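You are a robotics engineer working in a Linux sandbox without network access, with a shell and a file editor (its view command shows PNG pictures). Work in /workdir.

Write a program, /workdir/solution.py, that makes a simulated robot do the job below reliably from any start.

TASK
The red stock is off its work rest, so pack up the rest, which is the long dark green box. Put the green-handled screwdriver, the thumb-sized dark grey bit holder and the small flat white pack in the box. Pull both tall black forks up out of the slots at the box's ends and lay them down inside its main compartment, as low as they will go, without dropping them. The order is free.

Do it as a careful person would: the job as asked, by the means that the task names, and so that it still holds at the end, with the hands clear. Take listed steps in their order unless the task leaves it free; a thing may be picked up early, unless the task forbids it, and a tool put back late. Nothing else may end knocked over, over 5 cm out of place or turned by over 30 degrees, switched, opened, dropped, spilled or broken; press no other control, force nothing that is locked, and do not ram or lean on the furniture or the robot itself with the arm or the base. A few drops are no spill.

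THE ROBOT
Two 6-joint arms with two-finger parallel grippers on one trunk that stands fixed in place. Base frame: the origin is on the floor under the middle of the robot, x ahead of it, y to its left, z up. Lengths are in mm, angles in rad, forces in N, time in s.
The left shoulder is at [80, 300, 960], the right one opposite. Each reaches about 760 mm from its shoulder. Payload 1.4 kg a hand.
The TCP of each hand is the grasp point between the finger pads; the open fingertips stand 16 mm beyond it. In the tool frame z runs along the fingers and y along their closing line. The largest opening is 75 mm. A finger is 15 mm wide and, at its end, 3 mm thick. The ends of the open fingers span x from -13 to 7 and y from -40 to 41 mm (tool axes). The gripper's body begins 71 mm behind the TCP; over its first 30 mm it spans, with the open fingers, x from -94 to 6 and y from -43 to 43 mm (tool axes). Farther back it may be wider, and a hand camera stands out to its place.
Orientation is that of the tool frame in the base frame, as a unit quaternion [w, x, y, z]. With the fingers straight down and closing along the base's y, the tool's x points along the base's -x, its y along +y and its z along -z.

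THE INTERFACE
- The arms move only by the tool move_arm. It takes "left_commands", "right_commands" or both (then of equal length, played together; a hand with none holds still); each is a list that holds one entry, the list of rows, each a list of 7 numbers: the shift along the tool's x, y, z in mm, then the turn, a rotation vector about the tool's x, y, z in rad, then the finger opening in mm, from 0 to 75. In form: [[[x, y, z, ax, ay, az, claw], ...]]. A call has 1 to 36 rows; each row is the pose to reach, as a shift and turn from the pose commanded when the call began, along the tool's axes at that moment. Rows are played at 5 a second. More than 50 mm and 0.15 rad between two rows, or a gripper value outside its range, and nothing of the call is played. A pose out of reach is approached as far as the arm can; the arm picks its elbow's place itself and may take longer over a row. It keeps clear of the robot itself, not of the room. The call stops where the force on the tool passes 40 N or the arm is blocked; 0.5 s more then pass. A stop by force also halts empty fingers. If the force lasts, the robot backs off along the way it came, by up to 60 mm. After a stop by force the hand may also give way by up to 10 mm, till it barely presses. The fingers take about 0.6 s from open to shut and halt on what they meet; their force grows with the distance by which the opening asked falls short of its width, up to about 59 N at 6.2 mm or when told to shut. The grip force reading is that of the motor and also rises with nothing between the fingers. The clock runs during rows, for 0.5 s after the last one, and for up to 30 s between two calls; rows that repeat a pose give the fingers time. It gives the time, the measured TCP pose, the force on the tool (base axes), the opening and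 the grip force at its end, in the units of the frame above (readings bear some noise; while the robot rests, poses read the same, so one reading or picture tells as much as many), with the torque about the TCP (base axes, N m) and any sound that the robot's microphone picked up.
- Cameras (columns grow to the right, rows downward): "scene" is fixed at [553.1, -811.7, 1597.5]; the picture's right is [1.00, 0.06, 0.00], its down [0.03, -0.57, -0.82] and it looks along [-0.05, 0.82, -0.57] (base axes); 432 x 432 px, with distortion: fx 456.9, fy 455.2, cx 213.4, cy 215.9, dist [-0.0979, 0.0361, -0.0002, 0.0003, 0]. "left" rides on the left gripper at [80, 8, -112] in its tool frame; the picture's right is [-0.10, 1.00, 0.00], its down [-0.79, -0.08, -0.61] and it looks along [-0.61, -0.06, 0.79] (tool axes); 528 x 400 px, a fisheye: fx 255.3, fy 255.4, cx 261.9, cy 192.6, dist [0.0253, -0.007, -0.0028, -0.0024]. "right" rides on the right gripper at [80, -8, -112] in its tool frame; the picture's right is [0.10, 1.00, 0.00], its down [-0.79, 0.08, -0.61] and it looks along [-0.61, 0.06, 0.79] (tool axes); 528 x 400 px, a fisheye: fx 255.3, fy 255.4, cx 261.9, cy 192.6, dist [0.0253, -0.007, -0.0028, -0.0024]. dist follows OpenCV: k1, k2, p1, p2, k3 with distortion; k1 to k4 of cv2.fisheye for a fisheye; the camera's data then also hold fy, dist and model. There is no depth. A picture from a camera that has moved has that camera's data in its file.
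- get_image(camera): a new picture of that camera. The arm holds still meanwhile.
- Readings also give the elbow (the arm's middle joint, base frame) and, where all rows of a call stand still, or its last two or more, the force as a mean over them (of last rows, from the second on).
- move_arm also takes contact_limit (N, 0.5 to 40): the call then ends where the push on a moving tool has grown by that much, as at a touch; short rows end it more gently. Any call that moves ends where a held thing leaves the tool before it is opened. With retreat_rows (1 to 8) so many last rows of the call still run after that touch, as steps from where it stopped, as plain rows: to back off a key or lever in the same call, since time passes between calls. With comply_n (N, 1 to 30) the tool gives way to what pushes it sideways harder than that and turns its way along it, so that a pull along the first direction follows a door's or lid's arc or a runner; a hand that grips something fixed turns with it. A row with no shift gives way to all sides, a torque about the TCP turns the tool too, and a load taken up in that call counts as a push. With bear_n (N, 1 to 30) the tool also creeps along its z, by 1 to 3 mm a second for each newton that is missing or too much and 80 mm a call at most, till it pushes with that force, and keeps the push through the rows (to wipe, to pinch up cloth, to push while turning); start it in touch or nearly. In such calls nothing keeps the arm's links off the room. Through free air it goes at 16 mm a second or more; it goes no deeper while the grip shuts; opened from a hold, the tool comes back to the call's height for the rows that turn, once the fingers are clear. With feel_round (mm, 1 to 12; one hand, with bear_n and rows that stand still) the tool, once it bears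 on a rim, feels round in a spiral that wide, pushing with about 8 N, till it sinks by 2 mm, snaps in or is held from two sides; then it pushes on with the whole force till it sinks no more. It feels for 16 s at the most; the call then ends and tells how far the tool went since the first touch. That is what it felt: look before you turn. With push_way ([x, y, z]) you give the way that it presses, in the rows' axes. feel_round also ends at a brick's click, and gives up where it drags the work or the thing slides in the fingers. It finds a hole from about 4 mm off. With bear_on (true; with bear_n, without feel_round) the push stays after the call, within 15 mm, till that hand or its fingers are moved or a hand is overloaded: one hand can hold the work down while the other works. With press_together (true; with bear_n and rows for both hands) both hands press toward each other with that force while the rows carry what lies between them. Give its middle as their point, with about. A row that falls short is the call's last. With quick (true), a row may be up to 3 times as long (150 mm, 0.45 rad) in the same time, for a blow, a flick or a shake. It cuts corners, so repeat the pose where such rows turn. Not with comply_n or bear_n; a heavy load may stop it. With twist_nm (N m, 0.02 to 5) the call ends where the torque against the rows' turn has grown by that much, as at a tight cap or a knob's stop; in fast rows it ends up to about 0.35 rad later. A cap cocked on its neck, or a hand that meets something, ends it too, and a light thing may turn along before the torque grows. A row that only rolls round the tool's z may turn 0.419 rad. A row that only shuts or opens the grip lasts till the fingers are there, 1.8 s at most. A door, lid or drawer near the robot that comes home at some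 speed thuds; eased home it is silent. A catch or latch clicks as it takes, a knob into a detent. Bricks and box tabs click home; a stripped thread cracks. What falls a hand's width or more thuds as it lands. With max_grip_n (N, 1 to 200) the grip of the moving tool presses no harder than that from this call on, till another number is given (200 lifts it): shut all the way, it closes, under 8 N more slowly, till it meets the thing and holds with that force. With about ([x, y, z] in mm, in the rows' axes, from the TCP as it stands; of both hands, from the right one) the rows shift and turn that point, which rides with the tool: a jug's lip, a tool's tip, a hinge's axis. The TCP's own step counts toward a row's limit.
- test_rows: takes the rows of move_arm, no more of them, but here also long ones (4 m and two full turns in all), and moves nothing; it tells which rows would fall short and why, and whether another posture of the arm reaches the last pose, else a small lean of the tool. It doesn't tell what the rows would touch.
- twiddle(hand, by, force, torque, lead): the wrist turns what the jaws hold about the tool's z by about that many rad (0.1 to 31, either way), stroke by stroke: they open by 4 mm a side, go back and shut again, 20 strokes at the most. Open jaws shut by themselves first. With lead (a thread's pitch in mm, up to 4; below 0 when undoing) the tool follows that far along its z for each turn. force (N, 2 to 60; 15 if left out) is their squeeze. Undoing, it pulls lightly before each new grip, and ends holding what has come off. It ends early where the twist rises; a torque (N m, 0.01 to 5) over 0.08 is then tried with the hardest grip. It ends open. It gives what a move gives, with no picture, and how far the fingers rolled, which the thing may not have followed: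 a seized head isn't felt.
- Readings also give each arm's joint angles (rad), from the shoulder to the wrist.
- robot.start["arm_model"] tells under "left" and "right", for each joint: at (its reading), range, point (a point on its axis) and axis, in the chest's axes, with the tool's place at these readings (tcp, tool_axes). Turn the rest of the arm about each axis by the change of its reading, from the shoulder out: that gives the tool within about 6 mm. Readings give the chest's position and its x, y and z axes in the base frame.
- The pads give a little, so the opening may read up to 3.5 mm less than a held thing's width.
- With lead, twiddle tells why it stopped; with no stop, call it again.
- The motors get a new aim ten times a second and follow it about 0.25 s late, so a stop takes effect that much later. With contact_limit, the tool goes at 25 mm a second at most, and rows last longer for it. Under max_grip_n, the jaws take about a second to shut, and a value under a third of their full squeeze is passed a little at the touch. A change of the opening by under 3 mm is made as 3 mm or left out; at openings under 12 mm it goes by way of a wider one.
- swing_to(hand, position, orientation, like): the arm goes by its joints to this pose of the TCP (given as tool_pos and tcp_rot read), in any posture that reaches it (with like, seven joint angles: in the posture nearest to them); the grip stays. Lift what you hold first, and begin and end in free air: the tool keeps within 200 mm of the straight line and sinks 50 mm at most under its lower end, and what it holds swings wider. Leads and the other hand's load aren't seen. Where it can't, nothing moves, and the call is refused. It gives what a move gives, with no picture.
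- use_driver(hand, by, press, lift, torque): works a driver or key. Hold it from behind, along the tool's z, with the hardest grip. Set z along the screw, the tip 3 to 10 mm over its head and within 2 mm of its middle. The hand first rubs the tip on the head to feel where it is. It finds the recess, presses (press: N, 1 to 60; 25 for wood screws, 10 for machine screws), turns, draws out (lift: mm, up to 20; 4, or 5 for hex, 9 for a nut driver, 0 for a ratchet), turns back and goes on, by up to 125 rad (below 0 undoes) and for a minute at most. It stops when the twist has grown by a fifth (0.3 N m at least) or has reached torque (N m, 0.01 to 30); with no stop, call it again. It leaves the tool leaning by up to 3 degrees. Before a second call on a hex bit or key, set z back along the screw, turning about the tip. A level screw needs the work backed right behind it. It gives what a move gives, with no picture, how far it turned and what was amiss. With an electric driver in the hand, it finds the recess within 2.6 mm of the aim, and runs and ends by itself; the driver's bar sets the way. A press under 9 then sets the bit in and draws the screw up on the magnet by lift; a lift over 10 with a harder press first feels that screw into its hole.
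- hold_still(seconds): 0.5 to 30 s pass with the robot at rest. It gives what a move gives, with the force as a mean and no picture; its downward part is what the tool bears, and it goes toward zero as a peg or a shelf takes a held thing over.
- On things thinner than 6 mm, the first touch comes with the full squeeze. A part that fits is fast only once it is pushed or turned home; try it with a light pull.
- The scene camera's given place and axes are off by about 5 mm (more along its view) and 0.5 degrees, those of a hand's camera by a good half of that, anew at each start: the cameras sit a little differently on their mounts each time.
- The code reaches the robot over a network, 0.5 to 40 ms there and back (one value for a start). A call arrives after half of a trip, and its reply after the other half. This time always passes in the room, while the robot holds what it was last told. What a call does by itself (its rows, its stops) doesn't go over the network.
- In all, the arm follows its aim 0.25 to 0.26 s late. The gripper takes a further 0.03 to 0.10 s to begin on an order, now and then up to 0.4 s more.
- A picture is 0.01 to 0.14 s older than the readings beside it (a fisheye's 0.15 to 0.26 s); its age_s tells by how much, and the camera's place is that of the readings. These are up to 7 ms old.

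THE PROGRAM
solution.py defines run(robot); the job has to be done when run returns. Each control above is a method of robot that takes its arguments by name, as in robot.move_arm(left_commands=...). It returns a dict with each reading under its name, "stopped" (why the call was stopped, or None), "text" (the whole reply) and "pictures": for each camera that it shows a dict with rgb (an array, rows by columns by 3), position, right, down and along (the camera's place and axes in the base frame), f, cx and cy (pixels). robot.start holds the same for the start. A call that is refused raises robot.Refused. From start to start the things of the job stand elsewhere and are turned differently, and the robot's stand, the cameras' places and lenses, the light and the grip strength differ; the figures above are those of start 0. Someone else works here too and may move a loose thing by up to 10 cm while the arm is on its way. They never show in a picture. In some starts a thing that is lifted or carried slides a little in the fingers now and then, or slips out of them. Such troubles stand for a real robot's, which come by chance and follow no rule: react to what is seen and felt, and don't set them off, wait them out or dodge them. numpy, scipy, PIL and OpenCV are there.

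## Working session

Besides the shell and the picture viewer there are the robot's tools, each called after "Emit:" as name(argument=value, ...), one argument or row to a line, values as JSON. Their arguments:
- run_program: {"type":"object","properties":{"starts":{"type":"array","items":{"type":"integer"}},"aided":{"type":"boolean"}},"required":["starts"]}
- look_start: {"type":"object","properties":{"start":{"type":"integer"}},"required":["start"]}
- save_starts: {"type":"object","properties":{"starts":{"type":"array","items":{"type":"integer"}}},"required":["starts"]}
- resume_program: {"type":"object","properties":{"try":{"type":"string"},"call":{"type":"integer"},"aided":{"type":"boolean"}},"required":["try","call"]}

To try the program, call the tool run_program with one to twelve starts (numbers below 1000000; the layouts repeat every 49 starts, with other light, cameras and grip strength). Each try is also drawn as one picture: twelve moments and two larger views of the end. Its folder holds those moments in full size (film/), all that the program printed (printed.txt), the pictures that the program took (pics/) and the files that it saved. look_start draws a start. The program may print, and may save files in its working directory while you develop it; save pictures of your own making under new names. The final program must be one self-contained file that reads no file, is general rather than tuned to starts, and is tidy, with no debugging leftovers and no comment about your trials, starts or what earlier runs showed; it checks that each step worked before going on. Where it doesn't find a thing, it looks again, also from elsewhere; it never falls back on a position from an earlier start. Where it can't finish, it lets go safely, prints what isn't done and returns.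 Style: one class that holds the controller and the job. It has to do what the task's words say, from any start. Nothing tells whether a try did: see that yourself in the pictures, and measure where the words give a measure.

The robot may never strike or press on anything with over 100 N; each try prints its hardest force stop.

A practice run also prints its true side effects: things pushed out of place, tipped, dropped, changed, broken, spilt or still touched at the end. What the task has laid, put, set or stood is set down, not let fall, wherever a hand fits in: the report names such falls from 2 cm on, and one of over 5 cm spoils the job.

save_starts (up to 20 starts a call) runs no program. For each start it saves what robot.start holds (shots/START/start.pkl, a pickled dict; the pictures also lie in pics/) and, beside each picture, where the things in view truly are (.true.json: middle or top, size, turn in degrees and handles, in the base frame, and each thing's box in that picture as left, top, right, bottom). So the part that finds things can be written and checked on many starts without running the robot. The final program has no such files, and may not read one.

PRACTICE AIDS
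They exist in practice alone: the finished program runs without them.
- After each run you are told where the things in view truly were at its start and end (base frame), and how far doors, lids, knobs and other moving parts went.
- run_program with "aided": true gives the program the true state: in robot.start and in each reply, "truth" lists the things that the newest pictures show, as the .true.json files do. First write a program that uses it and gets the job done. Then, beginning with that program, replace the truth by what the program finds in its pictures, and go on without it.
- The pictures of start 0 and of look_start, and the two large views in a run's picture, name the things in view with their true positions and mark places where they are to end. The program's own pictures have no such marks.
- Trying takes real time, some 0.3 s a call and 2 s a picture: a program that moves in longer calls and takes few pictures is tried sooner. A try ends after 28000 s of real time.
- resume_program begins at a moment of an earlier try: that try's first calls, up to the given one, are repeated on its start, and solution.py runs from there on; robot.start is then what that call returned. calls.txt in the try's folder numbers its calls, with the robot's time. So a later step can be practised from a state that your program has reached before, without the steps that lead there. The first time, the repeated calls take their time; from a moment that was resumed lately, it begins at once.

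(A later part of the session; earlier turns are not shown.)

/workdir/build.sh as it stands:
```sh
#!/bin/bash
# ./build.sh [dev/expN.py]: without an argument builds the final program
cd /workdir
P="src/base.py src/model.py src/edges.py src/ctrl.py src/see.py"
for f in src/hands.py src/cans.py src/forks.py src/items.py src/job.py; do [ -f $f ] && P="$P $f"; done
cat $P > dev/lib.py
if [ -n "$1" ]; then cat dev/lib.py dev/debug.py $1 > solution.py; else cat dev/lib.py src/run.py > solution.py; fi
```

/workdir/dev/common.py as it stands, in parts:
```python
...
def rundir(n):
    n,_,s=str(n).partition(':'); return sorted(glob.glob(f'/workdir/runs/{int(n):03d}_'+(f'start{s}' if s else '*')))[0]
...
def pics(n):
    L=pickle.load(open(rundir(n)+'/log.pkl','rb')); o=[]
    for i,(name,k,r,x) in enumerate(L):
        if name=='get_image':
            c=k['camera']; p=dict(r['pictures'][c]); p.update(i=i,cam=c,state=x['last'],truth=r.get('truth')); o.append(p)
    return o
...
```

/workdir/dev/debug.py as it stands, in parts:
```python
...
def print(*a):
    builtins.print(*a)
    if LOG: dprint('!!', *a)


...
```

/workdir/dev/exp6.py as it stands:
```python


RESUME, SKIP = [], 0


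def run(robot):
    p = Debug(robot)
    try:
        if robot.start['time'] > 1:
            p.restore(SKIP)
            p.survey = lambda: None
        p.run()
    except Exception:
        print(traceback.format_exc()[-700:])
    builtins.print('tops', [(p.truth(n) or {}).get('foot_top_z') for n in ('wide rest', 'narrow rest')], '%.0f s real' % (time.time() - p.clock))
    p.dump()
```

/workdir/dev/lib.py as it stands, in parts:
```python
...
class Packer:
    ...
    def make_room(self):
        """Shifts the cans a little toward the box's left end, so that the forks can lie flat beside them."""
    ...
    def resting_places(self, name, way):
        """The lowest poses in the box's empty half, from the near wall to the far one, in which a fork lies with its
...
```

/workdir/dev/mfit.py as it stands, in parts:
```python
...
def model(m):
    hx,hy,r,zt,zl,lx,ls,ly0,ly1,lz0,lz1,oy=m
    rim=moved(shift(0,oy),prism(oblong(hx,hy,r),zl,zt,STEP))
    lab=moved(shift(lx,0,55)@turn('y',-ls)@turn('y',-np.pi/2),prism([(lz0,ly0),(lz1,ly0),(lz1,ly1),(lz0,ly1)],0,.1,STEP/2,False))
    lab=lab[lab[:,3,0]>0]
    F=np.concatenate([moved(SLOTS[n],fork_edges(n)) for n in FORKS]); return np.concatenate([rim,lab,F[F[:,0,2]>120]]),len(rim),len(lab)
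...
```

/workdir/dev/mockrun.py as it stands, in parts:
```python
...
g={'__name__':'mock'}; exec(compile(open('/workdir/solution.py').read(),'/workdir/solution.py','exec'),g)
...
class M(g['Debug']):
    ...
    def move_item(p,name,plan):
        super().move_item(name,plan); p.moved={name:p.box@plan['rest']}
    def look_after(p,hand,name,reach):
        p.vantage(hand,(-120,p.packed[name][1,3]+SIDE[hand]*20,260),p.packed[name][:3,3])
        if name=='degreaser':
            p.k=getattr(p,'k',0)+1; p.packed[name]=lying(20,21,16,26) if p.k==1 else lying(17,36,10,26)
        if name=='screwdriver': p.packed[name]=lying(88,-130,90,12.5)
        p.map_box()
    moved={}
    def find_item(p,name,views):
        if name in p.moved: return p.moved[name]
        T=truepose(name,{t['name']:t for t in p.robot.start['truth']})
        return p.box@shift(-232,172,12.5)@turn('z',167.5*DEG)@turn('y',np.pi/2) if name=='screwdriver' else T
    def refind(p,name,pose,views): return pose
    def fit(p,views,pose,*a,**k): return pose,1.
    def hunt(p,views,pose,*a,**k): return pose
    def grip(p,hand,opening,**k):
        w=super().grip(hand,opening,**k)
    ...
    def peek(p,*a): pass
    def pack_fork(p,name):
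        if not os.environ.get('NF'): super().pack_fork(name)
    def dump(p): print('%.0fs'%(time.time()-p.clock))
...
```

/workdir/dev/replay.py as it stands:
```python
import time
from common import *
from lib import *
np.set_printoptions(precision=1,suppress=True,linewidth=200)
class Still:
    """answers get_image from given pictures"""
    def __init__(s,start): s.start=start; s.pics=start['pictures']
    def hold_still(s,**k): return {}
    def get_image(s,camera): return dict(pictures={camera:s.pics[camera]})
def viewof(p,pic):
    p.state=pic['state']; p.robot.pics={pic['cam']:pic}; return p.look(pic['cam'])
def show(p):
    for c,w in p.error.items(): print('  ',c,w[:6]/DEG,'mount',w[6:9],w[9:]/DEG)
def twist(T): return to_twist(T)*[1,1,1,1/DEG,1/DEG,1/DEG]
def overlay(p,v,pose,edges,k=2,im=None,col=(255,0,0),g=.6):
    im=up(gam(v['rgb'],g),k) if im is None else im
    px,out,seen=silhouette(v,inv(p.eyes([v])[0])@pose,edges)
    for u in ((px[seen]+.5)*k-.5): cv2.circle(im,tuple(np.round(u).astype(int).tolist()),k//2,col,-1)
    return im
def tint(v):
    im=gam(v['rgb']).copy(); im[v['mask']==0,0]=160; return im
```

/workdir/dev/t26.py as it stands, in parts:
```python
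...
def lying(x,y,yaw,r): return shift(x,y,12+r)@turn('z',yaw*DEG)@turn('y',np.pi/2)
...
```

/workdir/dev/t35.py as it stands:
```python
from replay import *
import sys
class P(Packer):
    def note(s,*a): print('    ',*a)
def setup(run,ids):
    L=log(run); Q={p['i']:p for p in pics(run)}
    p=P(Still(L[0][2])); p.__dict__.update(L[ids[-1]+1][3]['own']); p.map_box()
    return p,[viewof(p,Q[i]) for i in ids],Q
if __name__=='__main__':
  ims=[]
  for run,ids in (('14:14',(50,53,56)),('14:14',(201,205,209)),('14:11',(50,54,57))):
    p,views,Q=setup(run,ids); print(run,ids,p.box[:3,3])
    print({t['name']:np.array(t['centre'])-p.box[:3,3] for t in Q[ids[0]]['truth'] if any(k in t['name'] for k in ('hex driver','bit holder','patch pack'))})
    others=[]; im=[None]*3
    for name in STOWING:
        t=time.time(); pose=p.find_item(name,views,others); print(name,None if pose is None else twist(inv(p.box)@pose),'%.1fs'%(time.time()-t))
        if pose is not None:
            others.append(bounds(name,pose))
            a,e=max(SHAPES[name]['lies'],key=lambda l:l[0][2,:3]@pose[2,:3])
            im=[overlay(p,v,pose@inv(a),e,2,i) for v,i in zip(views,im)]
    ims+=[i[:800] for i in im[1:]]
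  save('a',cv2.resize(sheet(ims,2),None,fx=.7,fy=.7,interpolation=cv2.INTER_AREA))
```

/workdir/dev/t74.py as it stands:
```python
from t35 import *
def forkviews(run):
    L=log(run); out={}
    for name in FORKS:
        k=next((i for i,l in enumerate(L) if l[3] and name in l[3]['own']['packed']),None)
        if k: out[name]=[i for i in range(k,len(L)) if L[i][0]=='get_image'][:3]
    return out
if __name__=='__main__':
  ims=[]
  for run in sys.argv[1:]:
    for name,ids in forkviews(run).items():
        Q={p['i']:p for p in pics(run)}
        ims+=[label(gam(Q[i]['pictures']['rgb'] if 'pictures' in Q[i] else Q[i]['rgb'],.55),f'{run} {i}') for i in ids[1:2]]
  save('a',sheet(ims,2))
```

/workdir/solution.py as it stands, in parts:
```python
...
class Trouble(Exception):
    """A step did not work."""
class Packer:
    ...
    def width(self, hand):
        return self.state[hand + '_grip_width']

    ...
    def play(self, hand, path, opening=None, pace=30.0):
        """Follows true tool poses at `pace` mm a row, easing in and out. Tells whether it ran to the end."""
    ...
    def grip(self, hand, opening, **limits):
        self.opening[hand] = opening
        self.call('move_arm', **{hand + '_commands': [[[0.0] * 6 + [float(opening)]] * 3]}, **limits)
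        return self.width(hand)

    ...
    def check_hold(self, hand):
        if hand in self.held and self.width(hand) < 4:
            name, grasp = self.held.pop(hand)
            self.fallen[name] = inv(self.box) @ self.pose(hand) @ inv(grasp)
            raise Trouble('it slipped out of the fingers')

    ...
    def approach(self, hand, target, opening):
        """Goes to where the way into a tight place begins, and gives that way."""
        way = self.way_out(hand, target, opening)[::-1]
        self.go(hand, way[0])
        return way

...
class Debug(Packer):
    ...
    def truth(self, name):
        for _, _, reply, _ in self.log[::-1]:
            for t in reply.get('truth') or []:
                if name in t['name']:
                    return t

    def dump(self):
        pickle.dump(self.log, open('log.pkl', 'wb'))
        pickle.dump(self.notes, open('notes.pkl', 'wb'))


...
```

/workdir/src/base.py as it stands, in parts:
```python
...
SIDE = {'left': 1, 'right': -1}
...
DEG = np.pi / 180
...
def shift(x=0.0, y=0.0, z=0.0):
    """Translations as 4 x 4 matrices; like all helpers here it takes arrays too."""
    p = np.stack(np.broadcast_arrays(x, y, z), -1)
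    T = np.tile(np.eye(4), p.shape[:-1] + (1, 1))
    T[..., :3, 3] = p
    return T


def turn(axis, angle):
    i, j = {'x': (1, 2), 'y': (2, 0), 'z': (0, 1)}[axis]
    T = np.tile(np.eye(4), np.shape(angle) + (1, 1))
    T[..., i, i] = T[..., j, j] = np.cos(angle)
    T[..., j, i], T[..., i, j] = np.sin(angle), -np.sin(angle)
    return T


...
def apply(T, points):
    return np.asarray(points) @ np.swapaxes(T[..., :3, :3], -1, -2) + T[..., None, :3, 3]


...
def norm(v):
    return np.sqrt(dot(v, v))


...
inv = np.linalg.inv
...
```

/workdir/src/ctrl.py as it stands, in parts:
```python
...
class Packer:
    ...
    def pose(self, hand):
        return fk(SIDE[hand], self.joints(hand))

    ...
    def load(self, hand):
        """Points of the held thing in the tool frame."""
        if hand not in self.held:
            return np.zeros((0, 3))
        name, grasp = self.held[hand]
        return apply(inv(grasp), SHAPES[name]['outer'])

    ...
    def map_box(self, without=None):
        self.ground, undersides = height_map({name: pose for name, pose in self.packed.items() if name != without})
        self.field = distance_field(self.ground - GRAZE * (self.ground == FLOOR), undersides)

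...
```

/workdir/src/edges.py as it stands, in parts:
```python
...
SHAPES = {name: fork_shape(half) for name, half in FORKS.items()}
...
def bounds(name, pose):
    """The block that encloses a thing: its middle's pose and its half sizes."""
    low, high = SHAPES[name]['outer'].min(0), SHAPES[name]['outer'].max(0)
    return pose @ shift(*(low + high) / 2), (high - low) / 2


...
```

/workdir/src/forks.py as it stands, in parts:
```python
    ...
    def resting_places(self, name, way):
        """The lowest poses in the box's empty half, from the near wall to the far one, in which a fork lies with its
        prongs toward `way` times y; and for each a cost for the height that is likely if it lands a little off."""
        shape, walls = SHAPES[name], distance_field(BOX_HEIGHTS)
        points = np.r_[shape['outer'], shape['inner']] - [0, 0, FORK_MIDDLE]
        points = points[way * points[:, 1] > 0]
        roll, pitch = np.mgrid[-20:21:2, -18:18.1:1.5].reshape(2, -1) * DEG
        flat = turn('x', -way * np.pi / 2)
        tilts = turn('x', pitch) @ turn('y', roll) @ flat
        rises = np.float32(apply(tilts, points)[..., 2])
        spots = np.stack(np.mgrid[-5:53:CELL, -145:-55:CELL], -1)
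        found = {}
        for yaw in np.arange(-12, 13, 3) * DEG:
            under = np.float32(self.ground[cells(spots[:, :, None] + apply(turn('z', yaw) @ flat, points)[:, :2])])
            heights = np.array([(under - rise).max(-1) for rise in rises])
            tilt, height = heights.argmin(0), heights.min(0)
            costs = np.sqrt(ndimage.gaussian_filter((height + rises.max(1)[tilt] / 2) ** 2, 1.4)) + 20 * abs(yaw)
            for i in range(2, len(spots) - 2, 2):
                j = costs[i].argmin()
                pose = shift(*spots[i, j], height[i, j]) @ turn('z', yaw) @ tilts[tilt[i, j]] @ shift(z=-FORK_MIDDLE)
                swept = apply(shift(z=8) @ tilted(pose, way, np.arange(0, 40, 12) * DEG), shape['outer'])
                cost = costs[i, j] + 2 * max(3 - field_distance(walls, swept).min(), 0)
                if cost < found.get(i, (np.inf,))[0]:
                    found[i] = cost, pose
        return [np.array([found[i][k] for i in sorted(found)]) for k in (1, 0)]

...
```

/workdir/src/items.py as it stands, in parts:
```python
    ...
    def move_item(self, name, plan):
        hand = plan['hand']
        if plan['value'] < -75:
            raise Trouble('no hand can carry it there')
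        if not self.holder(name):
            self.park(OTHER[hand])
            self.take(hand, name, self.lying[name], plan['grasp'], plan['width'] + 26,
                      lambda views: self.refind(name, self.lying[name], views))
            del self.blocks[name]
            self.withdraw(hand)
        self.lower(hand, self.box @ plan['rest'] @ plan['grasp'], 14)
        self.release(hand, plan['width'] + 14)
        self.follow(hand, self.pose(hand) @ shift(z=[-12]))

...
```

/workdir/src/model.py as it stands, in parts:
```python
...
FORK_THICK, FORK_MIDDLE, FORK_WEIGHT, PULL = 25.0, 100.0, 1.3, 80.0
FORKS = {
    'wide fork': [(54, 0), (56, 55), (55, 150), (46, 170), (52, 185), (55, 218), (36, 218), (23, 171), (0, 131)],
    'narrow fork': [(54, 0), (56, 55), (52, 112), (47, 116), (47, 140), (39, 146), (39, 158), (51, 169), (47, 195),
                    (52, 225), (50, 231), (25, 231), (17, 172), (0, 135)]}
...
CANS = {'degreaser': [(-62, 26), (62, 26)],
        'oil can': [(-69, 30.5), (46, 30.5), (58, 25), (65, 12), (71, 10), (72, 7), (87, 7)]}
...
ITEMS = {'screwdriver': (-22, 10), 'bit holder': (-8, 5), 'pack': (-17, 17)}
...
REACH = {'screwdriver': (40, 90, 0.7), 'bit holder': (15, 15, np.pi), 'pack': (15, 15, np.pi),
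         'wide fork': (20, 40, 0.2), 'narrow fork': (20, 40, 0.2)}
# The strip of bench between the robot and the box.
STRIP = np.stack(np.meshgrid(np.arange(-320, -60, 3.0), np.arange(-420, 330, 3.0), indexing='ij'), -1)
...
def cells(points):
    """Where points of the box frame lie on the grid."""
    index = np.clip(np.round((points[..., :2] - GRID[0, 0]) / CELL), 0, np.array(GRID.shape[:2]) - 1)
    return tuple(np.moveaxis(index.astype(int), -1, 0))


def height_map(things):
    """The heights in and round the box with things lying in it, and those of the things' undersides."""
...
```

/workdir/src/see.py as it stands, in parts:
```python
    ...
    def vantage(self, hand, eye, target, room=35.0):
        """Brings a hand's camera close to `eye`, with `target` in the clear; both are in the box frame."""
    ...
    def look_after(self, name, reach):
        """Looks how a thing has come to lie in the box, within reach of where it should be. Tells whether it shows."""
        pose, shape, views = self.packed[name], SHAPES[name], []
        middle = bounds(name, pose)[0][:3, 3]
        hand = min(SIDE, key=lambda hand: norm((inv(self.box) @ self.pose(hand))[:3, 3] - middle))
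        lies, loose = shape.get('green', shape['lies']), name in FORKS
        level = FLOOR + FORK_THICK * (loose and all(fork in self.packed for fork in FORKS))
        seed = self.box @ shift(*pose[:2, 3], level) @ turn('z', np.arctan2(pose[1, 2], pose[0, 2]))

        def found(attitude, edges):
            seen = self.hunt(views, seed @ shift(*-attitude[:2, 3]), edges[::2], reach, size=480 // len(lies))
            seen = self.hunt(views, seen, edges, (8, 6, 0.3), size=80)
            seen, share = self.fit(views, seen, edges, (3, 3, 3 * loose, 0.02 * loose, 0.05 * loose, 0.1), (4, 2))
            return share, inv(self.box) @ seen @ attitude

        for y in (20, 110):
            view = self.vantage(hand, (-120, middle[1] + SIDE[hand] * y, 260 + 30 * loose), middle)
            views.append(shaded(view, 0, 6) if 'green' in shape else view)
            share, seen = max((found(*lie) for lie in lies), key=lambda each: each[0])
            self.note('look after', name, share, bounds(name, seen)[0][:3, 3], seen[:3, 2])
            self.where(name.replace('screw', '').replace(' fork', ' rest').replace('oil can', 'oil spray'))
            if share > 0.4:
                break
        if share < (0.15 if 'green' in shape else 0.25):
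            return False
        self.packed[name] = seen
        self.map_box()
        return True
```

```bash
cd /workdir && python3 - <<'EOF'
s=open('src/see.py').read()
a="""        pose, shape, views = self.packed[name], SHAPES[name], []
        middle = bounds(name, pose)[0][:3, 3]
        hand = min(SIDE, key=lambda hand: norm((inv(self.box) @ self.pose(hand))[:3, 3] - middle))
        lies, loose = shape.get('green', shape['lies']), name in FORKS
"""
b="""        pose, shape, loose, views = self.packed[name], SHAPES[name], name in FORKS, []
        lies, middle = shape.get('green', shape['lies']), apply(pose, [[0, 0, FORK_MIDDLE * loose]])[0]
        hand = min(SIDE, key=lambda hand: norm((inv(self.box) @ self.pose(hand))[:3, 3] - middle))
"""
assert a in s
open('src/see.py','w').write(s.replace(a,b))
EOF
./build.sh dev/exp6.py; cd dev; cat > t76.py <<'EOF'
from t74 import *
TN={'wide fork':'wide rest fork','narrow fork':'narrow rest fork','pack':'white patch pack','bit holder':'grey bit holder'}
for run in sys.argv[1:]:
    L=log(run); Q={p['i']:p for p in pics(run)}; B=np.array(next(t for t in L[0][2]['truth'] if 'range box' in t['name'])['centre'])*[1,1,0]+[0,0,900]
    def first(name): 
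        k=next((i for i,l in enumerate(L) if l[3] and name in l[3]['own']['packed']),None); return [i for i in range(k,len(L)) if L[i][0]=='get_image']
    for name in TN:
        ids=first(name); i=ids[name in FORKS]
        for tag,j in (('is  ',i),('none',first('screwdriver')[0])):
            p=P(Still(L[0][2])); p.__dict__.update(L[i][3]['own']); out=[]
            p.note=lambda *a:out.append(a); v=viewof(p,Q[j]); p.vantage=lambda *a:v
            if tag=='none' and name not in FORKS: p.packed[name]=shift(-60,-120,38)
            p.look_after(name,REACH[name]); tr=[t for k in ids[:3] for t in Q[k]['truth'] if t['name']==TN[name]]
            print(run,'%-12s'%name,tag,'%.2f'%out[0][2],out[0][3].round(),*(['true',np.array(tr[0]['centre'])-B] if tag!='none' else []),end=' | ')
        print()
EOF
(OMP_NUM_THREADS=1 python3 t76.py 21:126 21:138 20:128 20:135 > /tmp/a.txt &  OMP_NUM_THREADS=1 python3 t76.py 21:132 21:166 20:127 20:130 > /tmp/b.txt; wait); cat /tmp/a.txt /tmp/b.txt | sed 's/  */ /g'
```

```text
21:126 wide fork is 0.37 [ 2. -130. 36.] true [ 22. -115. 24.] | 21:126 wide fork none 0.00 [ -16. -114. 24.] | 
21:126 narrow fork is 0.29 [ 15. -115. 50.] true [ 20. -116. 49.] | 21:126 narrow fork none 0.19 [ 40. -143. 72.] | 
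21:126 pack is 0.38 [-34. 51. 30.] true [-44. 70. 37.] | 21:126 pack none 0.00 [ -65. -105. 37.] | 
21:126 bit holder is 0.21 [-66. 143. 38.] true [-69. 144. 38.] | 21:126 bit holder none 0.00 [ -68. -110. 38.] | 
21:138 wide fork is 0.60 [ 47. -109. 37.] true [ 51. -108. 40.] | 21:138 wide fork none 0.16 [ 11. -125. 36.] | 
21:138 narrow fork is 0.32 [ 26. -114. 61.] true [ 52. -115. 48.] | 21:138 narrow fork none 0.17 [-29. -98. 73.] | 
21:138 pack is 0.00 [-43. 108. 37.] true [-54. 105. 37.] | 21:138 pack none 0.00 [ -76. -102. 37.] | 
21:138 bit holder is 0.00 [-59. 150. 38.] true [-64. 149. 38.] | 21:138 bit holder none 0.00 [ -44. -119. 38.] | 
20:128 wide fork is 0.60 [ 29. -113. 25.] true [ 29. -115. 24.] | 20:128 wide fork none 0.16 [ 41. -103. 25.] | 
20:128 narrow fork is 0.41 [ 20. -114. 50.] true [ 22. -108. 49.] | 20:128 narrow fork none 0.00 [ 18. -119. 50.] | 
20:128 pack is 0.38 [-62. 89. 37.] true [-59. 88. 37.] | 20:128 pack none 0.00 [ -73. -112. 37.] | 
20:128 bit holder is 0.00 [-62. 148. 38.] true [-57. 148. 38.] | 20:128 bit holder none 0.00 [ -43. -123. 38.] | 
20:135 wide fork is 0.32 [ 37. -136. 47.] true [ 49. -114. 43.] | 20:135 wide fork none 0.19 [ 32. -128. 47.] | 
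20:135 narrow fork is 0.37 [ 55. -116. 61.] true [ 53. -100. 67.] | 20:135 narrow fork none 0.12 [ 9. -89. 72.] | 
20:135 pack is 0.38 [-45. 107. 37.] true [-58. 96. 37.] | 20:135 pack none 0.00 [ -73. -108. 37.] | 
20:135 bit holder is 0.00 [-39. 155. 38.] true [-56. 148. 38.] | 20:135 bit holder none 0.00 [ -43. -135. 38.] | 
21:132 wide fork is 0.53 [ 24. -115. 25.] true [ 25. -117. 24.] | 21:132 wide fork none 0.19 [ 37. -137. 48.] | 
21:132 narrow fork is 0.55 [ 33. -117. 49.] true [ 36. -111. 49.] | 21:132 narrow fork none 0.18 [ 14. -101. 61.] | 
21:132 pack is 0.92 [-72. 123. 37.] true [-66. 122. 37.] | 21:132 pack none 0.00 [ -70. -140. 37.] | 
21:132 bit holder is 0.00 [-50. 57. 38.] true [-65. 70. 38.] | 21:132 bit holder none 0.00 [ -45. -109. 38.] | 
21:166 wide fork is 0.57 [ 20. -118. 25.] true [ 22. -118. 24.] | 21:166 wide fork none 0.00 [ 1. -118. 24.] | 
21:166 narrow fork is 0.60 [ 30. -120. 50.] true [ 35. -115. 49.] | 21:166 narrow fork none 0.27 [ 28. -140. 72.] | 
21:166 pack is 0.69 [-60. 80. 37.] true [-55. 78. 37.] | 21:166 pack none 0.00 [-64. -98. 37.] | 
21:166 bit holder is 0.24 [-83. 143. 38.] true [-81. 143. 38.] | 21:166 bit holder none 0.00 [ -37. -125. 38.] | 
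20:127 wide fork is 0.44 [ 21. -117. 25.] true [ 26. -113. 24.] | 20:127 wide fork none 0.00 [ 29. -118. 24.] | 
20:127 narrow fork is 0.39 [ 33. -132. 49.] true [ 38. -113. 49.] | 20:127 narrow fork none 0.19 [ 1. -155. 72.] | 
20:127 pack is 0.54 [-46. 86. 37.] true [-44. 75. 37.] | 20:127 pack none 0.00 [ -78. -131. 37.] | 
20:127 bit holder is 0.00 [-26. 164. 38.] true [-37. 145. 38.] | 20:127 bit holder none 0.00 [ -44. -108. 38.] | 
20:130 wide fork is 0.60 [ 29. -113. 25.] true [ 33. -116. 24.] | 20:130 wide fork none 0.18 [ 40. -111. 47.] | 
20:130 narrow fork is 0.46 [ 26. -107. 50.] true [ 30. -108. 49.] | 20:130 narrow fork none 0.22 [ 15. -88. 72.] | 
20:130 pack is 0.48 [-65. 73. 19.] true [-63. 86. 37.] | 20:130 pack none 0.00 [ -43. -111. 37.] | 
20:130 bit holder is 0.00 [-50. 148. 38.] true [-66. 149. 38.] | 20:130 bit holder none 0.00 [ -37. -105. 38.] | 
```

```bash
cd /workdir && python3 - <<'EOF'
s=open('src/see.py').read()
for a,b in [("size=480 // len(lies))","size=720 // len(lies))"),
("""        def found(attitude, edges):
""","""        def found(k):
            attitude, edges = lies[k]
"""),
("            return share, inv(self.box) @ seen @ attitude","            return share - 0.05 * (k > 0), inv(self.box) @ seen @ attitude"),
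("max((found(*lie) for lie in lies), key","max(map(found, range(len(lies))), key"),
("""        if share < (0.15 if 'green' in shape else 0.25):
            return False
        self.packed[name] = seen
        self.map_box()
        return True
""","""        if share > (0.15 if 'green' in shape else 0.25 if name in CANS else 0.4):
            self.packed[name] = seen
            self.map_box()
        return share > (0.15 if 'green' in shape else 0.22)
""")]:
    assert a in s, a
    s=s.replace(a,b)
open('src/see.py','w').write(s)
s=open('dev/mockrun.py').read()
s=s.replace("""    def look_after(p,hand,name,reach):
        p.vantage(hand,(-120,p.packed[name][1,3]+SIDE[hand]*20,260),p.packed[name][:3,3])
""","""    def look_after(p,name,reach):
        loose=name in FORKS; m=apply(p.packed[name],[[0,0,100*loose]])[0]
        hand=min(SIDE,key=lambda h:norm((inv(p.box)@p.pose(h))[:3,3]-m))
        p.vantage(hand,(-120,m[1]+SIDE[hand]*20,260+30*loose),m)
""").replace("""lying(88,-130,90,12.5)
        p.map_box()
""","""lying(88,-130,90,12.5)
        p.map_box(); return True
""").replace("""        return p.box@shift(-232""","""        if os.environ.get('LIE') and name!='screwdriver': return shift(*T[:2,3],900)@turn('z',p.rng.uniform(-3,3))@SHAPES[name]['lies'][1][0]
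        return p.box@shift(-232""").replace("    moved={}\n","    moved={}; rng=np.random.default_rng(1)\n").replace("""    def pack_fork(p,name):
        if not os.environ.get('NF'): super().pack_fork(name)""","""    def make_room(p):
        if not os.environ.get('NC'): return super().make_room()
        p.packed={'degreaser':lying(14,32,14,26),'oil can':lying(4,152,-93,30.5)}; p.map_box()
    def pack(p,name):
        if name in ITEMS or not os.environ.get('NF'): super().pack(name)
    def lower(p,hand,*a):
        if p.held[hand][0] in os.environ.get('FAIL',''): raise g['Trouble']('injected')
        return super().lower(hand,*a)""")
open('dev/mockrun.py','w').write(s)
EOF
./build.sh dev/exp6.py; cd dev; export OMP_NUM_THREADS=1; (LIE=1 NF=1 NC=1 timeout 560 python3 mockrun.py 14 0 11 9 > /tmp/a.txt 2>&1 & LIE=1 NF=1 NC=1 timeout 560 python3 mockrun.py 3 4 37 > /tmp/b.txt 2>&1; wait); cat /tmp/a.txt /tmp/b.txt | grep -v 'screwdriver\|lowered\|tops\|Not packed' | sed 's/  */ /g; s/\([0-9]\.[0-9]\)[0-9]*/\1/g' | cut -c1-130
```

```text
START 14
 # item bit holder left -28.2 [-273.7 27.8 0. 4.6 7. -68.2 125.4 2.4 -5. 0.5 15.5]
 # item bit holder right -219.2 [109.3 30.2 0.1 -4.9 7. -76.9 32.4 -12.2 22. -45.3 23.9]
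 # item pack left -96.4 [331.5 41.4 -25.3 -16.1 7. -53.4 154. -4.9 -7.3 11.5 23.6]
 # item pack right -205.8 [273.1 45.6 26.6 16.8 6.9 -77.9 80.2 74.6 10.6 -31.7 16. ]
 # item pack right -94.3 [ -48.6 41.9 -14.5 17. 7. -55.6 -152.8 -13.2 16.9 6.5 23.2]
 # item pack left -90.6 [329.7 50.9 -27.3 -16.2 7. -55.8 -38.2 -11.2 -12.1 16.1 18.7]
 # item pack left -51.0 [-67.8 19.8 28.6 -16.8 7. -67. 77.3 9. -17.4 -6. 11. ]
 # item pack right -153.9 [299.9 27.6 28. 16.8 7. -76.3 31.2 87.2 24.4 -36.6 2.1]
 # item pack left -54.6 [-62.1 19.7 -22.8 -15.7 7. -57.9 -38.7 11.9 -20.2 -13. 16.2]
 # item pack right -56.1 [ 176.2 -8.9 3.9 -5.9 7. -55. -147.1 16.6 26.9 -45.3 19.6]
 # item pack right -70.4 [-20.4 33.2 -8.3 -17. 7. -14. 108. 107.7 -2. 29.8 17.6]
 # item pack left -51.0 [-67.8 19.8 28.6 -16.8 7. -67. 77.3 9. -17.4 -6. 11. ]
 # item pack right -153.9 [299.9 27.6 28. 16.8 7. -76.3 31.2 87.2 24.4 -36.6 2.1]
 # item pack left -54.6 [-62.1 19.7 -22.8 -15.7 7. -57.9 -38.7 11.9 -20.2 -13. 16.2]
 # item pack right -56.1 [ 176.2 -8.9 3.9 -5.9 7. -55. -147.1 16.6 26.9 -45.3 19.6]
79s
START 0
 # item bit holder left -24.7 [158.7 -4.3 0.3 3.8 7. -74.2 133.7 -3.5 -9.9 -24.8 1.4]
 # item bit holder right -46.3 [-166.8 44. -0. 2.5 7. -59.4 76.1 -11.4 14.8 12.2 25.9]
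 # item pack right -47.0 [310.6 0.1 27.5 16.5 7. -59.9 78. 13.4 28. -30.1 10.7]
 # item pack left -56.8 [-275.5 -13.7 -14.9 16.8 7. -69.4 75.3 -11.7 -17.4 -37.1 1.3]
 # item pack right -17.5 [ 317.2 0.1 -20.9 -0.1 7. -76.6 -157. 0.3 0.3 -14.7 2.5]
50s
START 11
 # item bit holder left -49.7 [ 73.2 12.9 0.1 4.8 7. -65. 134.6 -11.7 -19. -21.5 18.2]
 # item bit holder right -52.7 [-167.4 17.5 -0.6 -8. 7. -64.8 69.6 -14.4 22.8 -18.6 26.3]
 # item bit holder right -27.1 [-173.2 26.5 -0. -0.4 7. -64.1 -169. -1. 2.7 -0.5 14.7]
 # item bit holder left -197.0 [-280.4 8.5 4.5 4.9 7. -78.6 18.7 59. -32.1 -33.8 27.6]
 # item pack right -56.6 [235.6 -0.1 9. -16.7 7. -68.6 80.9 17.5 27.8 -37.3 10.8]
 # item pack left -92.5 [163.1 41.2 -26.7 13.1 7. -54.1 155.4 -10.1 -8.8 3.9 21.4]
 # item pack right -31.5 [-260.5 -0.1 -9.2 -0.2 7. -61. -110. -0.1 0.1 -29.9 12.5]
 # item pack left -177.2 [-259.9 39.6 -28.6 4. 7. -62.6 30. 20.6 -27.4 2.7 28. ]
70s
START 9
 # item bit holder left -27.0 [-91.8 27.2 0.3 0.8 7. -63. 128.2 0.7 -1.9 0.3 14.4]
 # item bit holder right -382.5 [157.9 51.1 -12.9 5. 7. -77.8 31.9 57.9 13.3 -15.4 28. ]
 # item pack left -84.0 [-216.6 39.6 -1.3 16.3 7. -65. 79.5 10.8 -16.7 13.8 12.2]
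 # item pack right -219.0 [101.1 38.9 -28.6 16.1 7. -70.2 31.8 36.5 0.1 -44.5 25.6]
 # item pack left -81.8 [ 99.8 38.8 26.2 17. 7. -57. -38. -5.6 -8.7 5.4 18.9]
 # item pack right -63.3 [ -83.7 -5.9 0.4 16.8 7. -55. -167.5 -17. 28.5 -45.8 26. ]
59s
START 3
 # item bit holder left -26.1 [-353.3 36.7 0. -8. 7. -65. 78.6 1.6 -4.4 18.2 1.1]
 # item bit holder right -159.9 [-227.3 46.8 0. 4.9 7. -45. 71.3 -4. 15.8 -12.5 28. ]
 # item pack left -23.9 [-111. 8.4 28.6 8. 7. -69.4 134.5 0.2 -1.1 -6.1 4. ]
 # item pack right -77.6 [-265.9 -7.8 -4.4 -5.4 7. -77.2 30.6 -17. 45.7 -29.8 20.7]
50s
START 4
 # item bit holder left -17.9 [-335.4 -4.8 0.1 0.4 7. -73.9 89.7 -5. -9.8 -18.1 1. ]
 # item pack left -36.1 [-280.2 -7.7 13.9 -2.8 6.8 -70. 141.8 1. 2.8 -22.2 1.2]
 # item pack right -95.3 [-313.5 -0.1 -19.6 8.2 7. -77. 30.1 -17.2 45.6 -30.5 28. ]
 # item pack right -36.8 [-183.4 -9. -28.6 1.2 7. -60.6 -158.4 -1.7 4.1 -39.3 10.4]
 # item pack left -48.5 [-39.5 17.1 -15.8 -11.3 7. -64.7 -47. 4.2 -9.3 -8.4 9.4]
50s
START 37
 # item bit holder left -33.2 [287.8 31.1 0. -0.3 7. -60.7 139.6 -3.7 -7. 0.2 20.1]
 # item bit holder right -134.3 [340.4 0.1 20.1 -7.9 7. -69.8 58.4 14.9 22.6 -41.8 27.9]
 # item bit holder right -94.9 [-139.1 0. 19.9 -8. 7. -66.2 -168.5 8.3 -14.6 -29.8 5.5]
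 # item bit holder left -71.8 [-89. -1.8 8.8 -1.1 7. -57.7 -30.4 28.2 -44.5 -35.5 27.2]
 # item pack left -63.1 [-251.1 14.4 -2.5 13.3 7. -61.6 94.1 7.1 -12.6 -19.6 24.3]
 # item pack right -81.6 [264.6 9.4 -13. -16. 7. -70.2 68.2 29.8 39.7 -31.1 28. ]
 # item pack right -35.4 [ -57.5 0.1 -3.6 1.6 7. -58.5 -164. -2.1 3.1 -32.5 14.5]
 # item pack left -79.3 [-196.3 14.4 4.7 14.6 7. -55.9 -38.1 22.8 -34. -21.8 27.1]
101s
```

```bash
cd /workdir && sed -i "s/if plan\['value'\] < -75:/if plan['value'] < -110:/" src/items.py && ./build.sh dev/exp6.py; cd dev; export OMP_NUM_THREADS=1; (FAIL='narrow fork,pack' NC=1 timeout 570 python3 mockrun.py 14 > /tmp/a.txt 2>&1 & FAIL='wide fork,screwdriver' NC=1 timeout 570 python3 mockrun.py 11 > /tmp/b.txt 2>&1; wait); cat /tmp/a.txt /tmp/b.txt | grep -v '# item\|lowered\|tops\|# held\|# slot' | sed 's/  */ /g; s/\([0-9]\.[0-9]\)[0-9]*/\1/g' | cut -c1-130 | uniq | awk '!/release/ || !seen[$3$4$5$6]++'
```

```text
START 14
pack: injected
 # aside -41.3 [-173.8 -251.6 -0.6 -1.1 -1.1]
 # release wide fork right 1.0 -97.4 [ 0.2 48.6 33.6 -1.2 37.5 21.9 16.3 15.5 7. ] [[ 0. -122.5 24.5]]
 # release wide fork right -1.0 -87.3 [ 8.5 88.1 26. 4.7 39.4 4. 6.5 19.2 2.7] [[ 40. -112.5 37.7]]
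 # release wide fork left 1.0 -93.0 [ 1.1 147.7 36. 17.3 43.9 19.2 -22.2 17.6 -15.3] [[ 5. -125. 24.5]]
 # release wide fork left -1.0 -511.6 [ 5.5 121.5 41.6 -2.4 47.4 4.8 -22.3 16.6 -22.9] [[ 25. -112.5 36.9]]
 # release narrow fork left 1.0 -128.6 [ 7.9 100.5 24. 10.3 17.5 4. 0.8 12.7 -0.4] [[ 35. -117.5 60.3]]
 # release narrow fork left -1.0 -126.4 [ 7.1 100.1 22.8 -28.9 23.8 4. -4.8 17.5 1.2] [[ 35. -102.5 53. ]]
 # release narrow fork right 1.0 -142.2 [ 2.1 100.8 34.5 9.1 25.2 8.2 19.4 21.1 22.9] [[ 10. -125. 58.9]]
 # release narrow fork right -1.0 -126.2 [ 7.3 100.1 34.8 9.3 23.1 4. 2.6 15.2 -2.9] [[ 35. -102.5 53. ]]
narrow fork: injected
narrow fork: injected
narrow fork: injected
narrow fork: injected
narrow fork: injected
narrow fork: injected
 # aside -51.1 [-235. 35. 0.1 -1.3 1.6]
Not packed: pack, narrow fork
243s
START 11
screwdriver: injected
 # aside -24.9 [-209.3 -233.4 -1.5 0.2 -0.4]
 # hand over -2.6 [-53.8 28.8 192.4 -11.3 -3.4 59.8]
 # offered 1.0 [-0. 0. -0. 0. 0. 0.]
wide fork: injected
wide fork: injected
wide fork: injected
wide fork: injected
wide fork: injected
wide fork: injected
 # aside -50.9 [-242.2 -210.5 0.2 -1.3 1.6]
Not packed: screwdriver, wide fork
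257s
```

```bash
cd /workdir/dev && cat > t72.py <<'EOF'
from t35 import *
import pickle
for run in sys.argv[1:]:
  name='wide fork'
  N=pickle.load(open(rundir(run)+'/notes.pkl','rb'))
  i=[n[0] for n in N['release'] if n[1]==name][0]
  L=log(run); p=P(Still(L[i][2] if 'time' in L[i][2] else L[0][2])); p.__dict__.update(L[i][3]['own']); p.note=lambda *a:None
  print(run,{k:(T[:2,3].round(),round(np.arctan2(T[1,2],T[0,2])/DEG)) for k,T in p.packed.items() if k in('degreaser','screwdriver')})
  for dy in (0,4,4):
    p.packed['degreaser']=shift(y=dy)@p.packed['degreaser']; p.map_box()
    for way in (1,-1):
        R,c=p.resting_places(name,way); print('  ',way,c.round().astype(int),end='')
    print()
EOF
OMP_NUM_THREADS=1 python3 t72.py 20:135 21:138 21:126 21:166 21:132 20:128 20:127 20:130
```

```text
20:135 {'degreaser': (array([15., 29.]), -159), 'screwdriver': (array([  90., -134.]), 96)}
   1 [24 25 28 38 45 59 62 65 70 75]   -1 [56 54 51 52 55 57 52 43 43 49]
   1 [22 23 24 35 41 55 61 63 66 73]   -1 [43 40 38 39 41 42 43 40 40 48]
   1 [21 22 23 32 40 47 52 59 59 59]   -1 [33 31 30 33 38 39 40 38 39 47]
21:138 {'degreaser': (array([14., 38.]), -166), 'screwdriver': (array([  87., -138.]), 98)}
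   1 [21 22 23 31 39 41 43 44 43 51]   -1 [23 23 25 31 37 37 38 38 39 47]
   1 [20 21 22 27 35 38 40 40 40 48]   -1 [21 21 22 27 35 37 38 38 39 47]
   1 [20 20 21 26 33 36 38 38 39 47]   -1 [20 20 21 26 33 36 37 38 39 47]
21:126 {'degreaser': (array([22., 35.]), 19), 'screwdriver': (array([ 85., -84.]), -102)}
   1 [21 23 31 37 39 45 54 55 61 68]   -1 [35 34 37 40 39 39 39 39 40 48]
   1 [20 21 30 36 38 41 43 49 47 54]   -1 [28 28 33 37 38 38 39 38 39 47]
   1 [19 20 27 36 38 39 40 44 43 51]   -1 [23 25 32 36 37 37 38 38 39 47]
21:166 {'degreaser': (array([12., 29.]), 21), 'screwdriver': (array([ 86., -65.]), 94)}
   1 [27 26 32 36 51 55 54 58 63 70]   -1 [55 53 49 49 51 56 46 42 41 48]
   1 [23 23 25 31 46 53 53 56 60 67]   -1 [43 40 37 38 38 42 42 39 40 48]
   1 [21 22 23 29 40 42 51 52 54 54]   -1 [32 31 29 30 33 38 39 38 39 47]
21:132 {'degreaser': (array([12., 29.]), 15), 'screwdriver': (array([  94., -117.]), -89)}
   1 [26 26 31 34 43 45 55 58 64 69]   -1 [34 32 30 32 32 31 36 37 39 47]
   1 [23 23 24 27 36 39 44 48 48 55]   -1 [27 25 24 26 27 28 35 37 41 47]
   1 [21 22 22 23 28 34 39 42 43 50]   -1 [23 23 22 22 25 28 35 37 41 47]
20:128 {'degreaser': (array([19., 34.]), 11), 'screwdriver': (array([ 89., -92.]), -101)}
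   1 [22 22 24 32 37 39 41 44 45 52]   -1 [23 23 27 32 36 37 37 37 39 47]
   1 [21 21 23 30 36 38 39 41 41 49]   -1 [22 22 25 32 35 36 37 37 39 47]
   1 [20 20 22 28 34 37 37 38 39 48]   -1 [20 20 22 28 34 36 36 37 39 47]
20:127 {'degreaser': (array([12., 32.]), 16), 'screwdriver': (array([  89., -103.]), -95)}
   1 [23 23 27 33 39 45 48 56 59 57]   -1 [31 29 28 32 36 37 38 38 39 47]
   1 [22 22 23 28 36 41 43 45 44 51]   -1 [24 24 25 28 35 36 37 38 39 47]
   1 [21 21 22 28 35 38 39 41 41 48]   -1 [22 22 22 27 32 35 37 37 39 47]
20:130 {'degreaser': (array([16., 38.]), -168), 'screwdriver': (array([ 89., -74.]), 91)}
   1 [21 21 22 22 26 34 39 41 41 49]   -1 [22 22 21 22 28 35 37 38 39 47]
   1 [20 20 21 21 25 33 38 39 39 48]   -1 [21 20 20 21 26 34 37 38 39 47]
   1 [19 20 20 20 25 33 37 38 39 47]   -1 [20 20 20 20 26 34 37 38 39 47]
```

```bash
cd /workdir && python3 - <<'EOF'
def sub(f, *pairs):
    s = open(f).read()
    for a, b in pairs:
        assert s.count(a) == 1, (f, a, s.count(a))
        s = s.replace(a, b)
    open(f, 'w').write(s)
sub('src/model.py', ("# The strip of bench", """GIVE = {'degreaser': (0, 5), 'screwdriver': (4, 0)}  # how far a fork wedges these round things aside
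# The strip of bench"""))
sub('src/forks.py', ("""        points = np.r_[shape['outer']""", """        ground, _ = height_map({thing: shift(*GIVE.get(thing, [0])) @ pose for thing, pose in self.packed.items()})
        points = np.r_[shape['outer']"""), ("np.float32(self.ground[cells(", "np.float32(ground[cells("))
EOF
cat > dev/exp8.py <<'EOF'
RESUME, SKIP = [], 0
FAULTS = {(680, 110): {'tip bit holder', 'tip pack', 'slot wide fork'},
          (630, -40): {'moved screwdriver', 'moved pack', 'moved bit holder', 'box', 'slot narrow fork'},
          (680, -90): {'inbox pack', 'inbox screwdriver', 'stuck narrow fork'},
          (680, 160): {'tip bit holder', 'tip pack', 'tip screwdriver', 'inbox wide fork'},
          (680, 10): set()}


class Faulty(Debug):
    def fault(self, what):
        if what in self.faults:
            self.faults.remove(what)
            print('>> injected', what)
            return True

    def lose(self, hand):
        self.grip(hand, min(self.width(hand) + 30, 75))
        name = self.held[hand][0]
        if name in FORKS:
            self.play(hand, [self.pose(hand) @ shift(z=-70)])
        else:
            self.play(hand, [shift(z=30) @ self.pose(hand)])
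        self.grip(hand, 0)
        self.check_hold(hand)

    def withdraw(self, hand, least=4):
        name = self.held.get(hand, [''])[0]
        if self.fault('tip ' + name):
            T = self.pose(hand)
            self.play(hand, [shift(z=25) @ T])
            if name != 'screwdriver':
                self.play(hand, [shift(z=25) @ T @ (turn('x', 0.55) if name == 'pack' else turn('y', 0.6))])
            self.lose(hand)
        super().withdraw(hand, least)

    def follow(self, hand, path, *a, **k):
        name = self.held.get(hand, [''])[0]
        if name in self.standing and self.pose(hand)[2, 3] - (self.box @ self.standing[name] @ self.held[hand][1])[2, 3] > 25 and self.fault('slot ' + name):
            self.lose(hand)
        return super().follow(hand, path, *a, **k)

    def lower(self, hand, target, within):
        name = self.held[hand][0]
        if 'stuck ' + name in self.faults:
            raise Trouble('injected')
        if self.fault('inbox ' + name):
            way = self.approach(hand, target, self.width(hand))
            self.follow(hand, way[1:len(way) * 2 // 3])
            self.lose(hand)
        super().lower(hand, target, within)

    def take(self, hand, name, pose, grasp, opening, locate):
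        if self.fault('moved ' + name):
            self.lying[name] = pose = shift(10, -60 if name == 'screwdriver' else 45) @ pose
        super().take(hand, name, pose, grasp, opening, locate)

    def pack_fork(self, name):
        if self.fault('box'):
            self.box = self.box @ shift(-15, -25) @ turn('z', 0.03)
        super().pack_fork(name)


def run(robot):
    p = Faulty(robot)
    p.faults = set(FAULTS.get(tuple(round(v) for v in p.truth('range box')['centre'][:2]), ()))
    try:
        p.run()
    except Exception:
        print(traceback.format_exc()[-700:])
    builtins.print('tops', [(p.truth(n) or {}).get('foot_top_z') for n in ('wide rest', 'narrow rest')], '%.0f s real' % (time.time() - p.clock))
    p.dump()
EOF
./build.sh dev/exp8.py; python3 -c "import ast;ast.parse(open('solution.py').read())"
```

```text
(no output)
```

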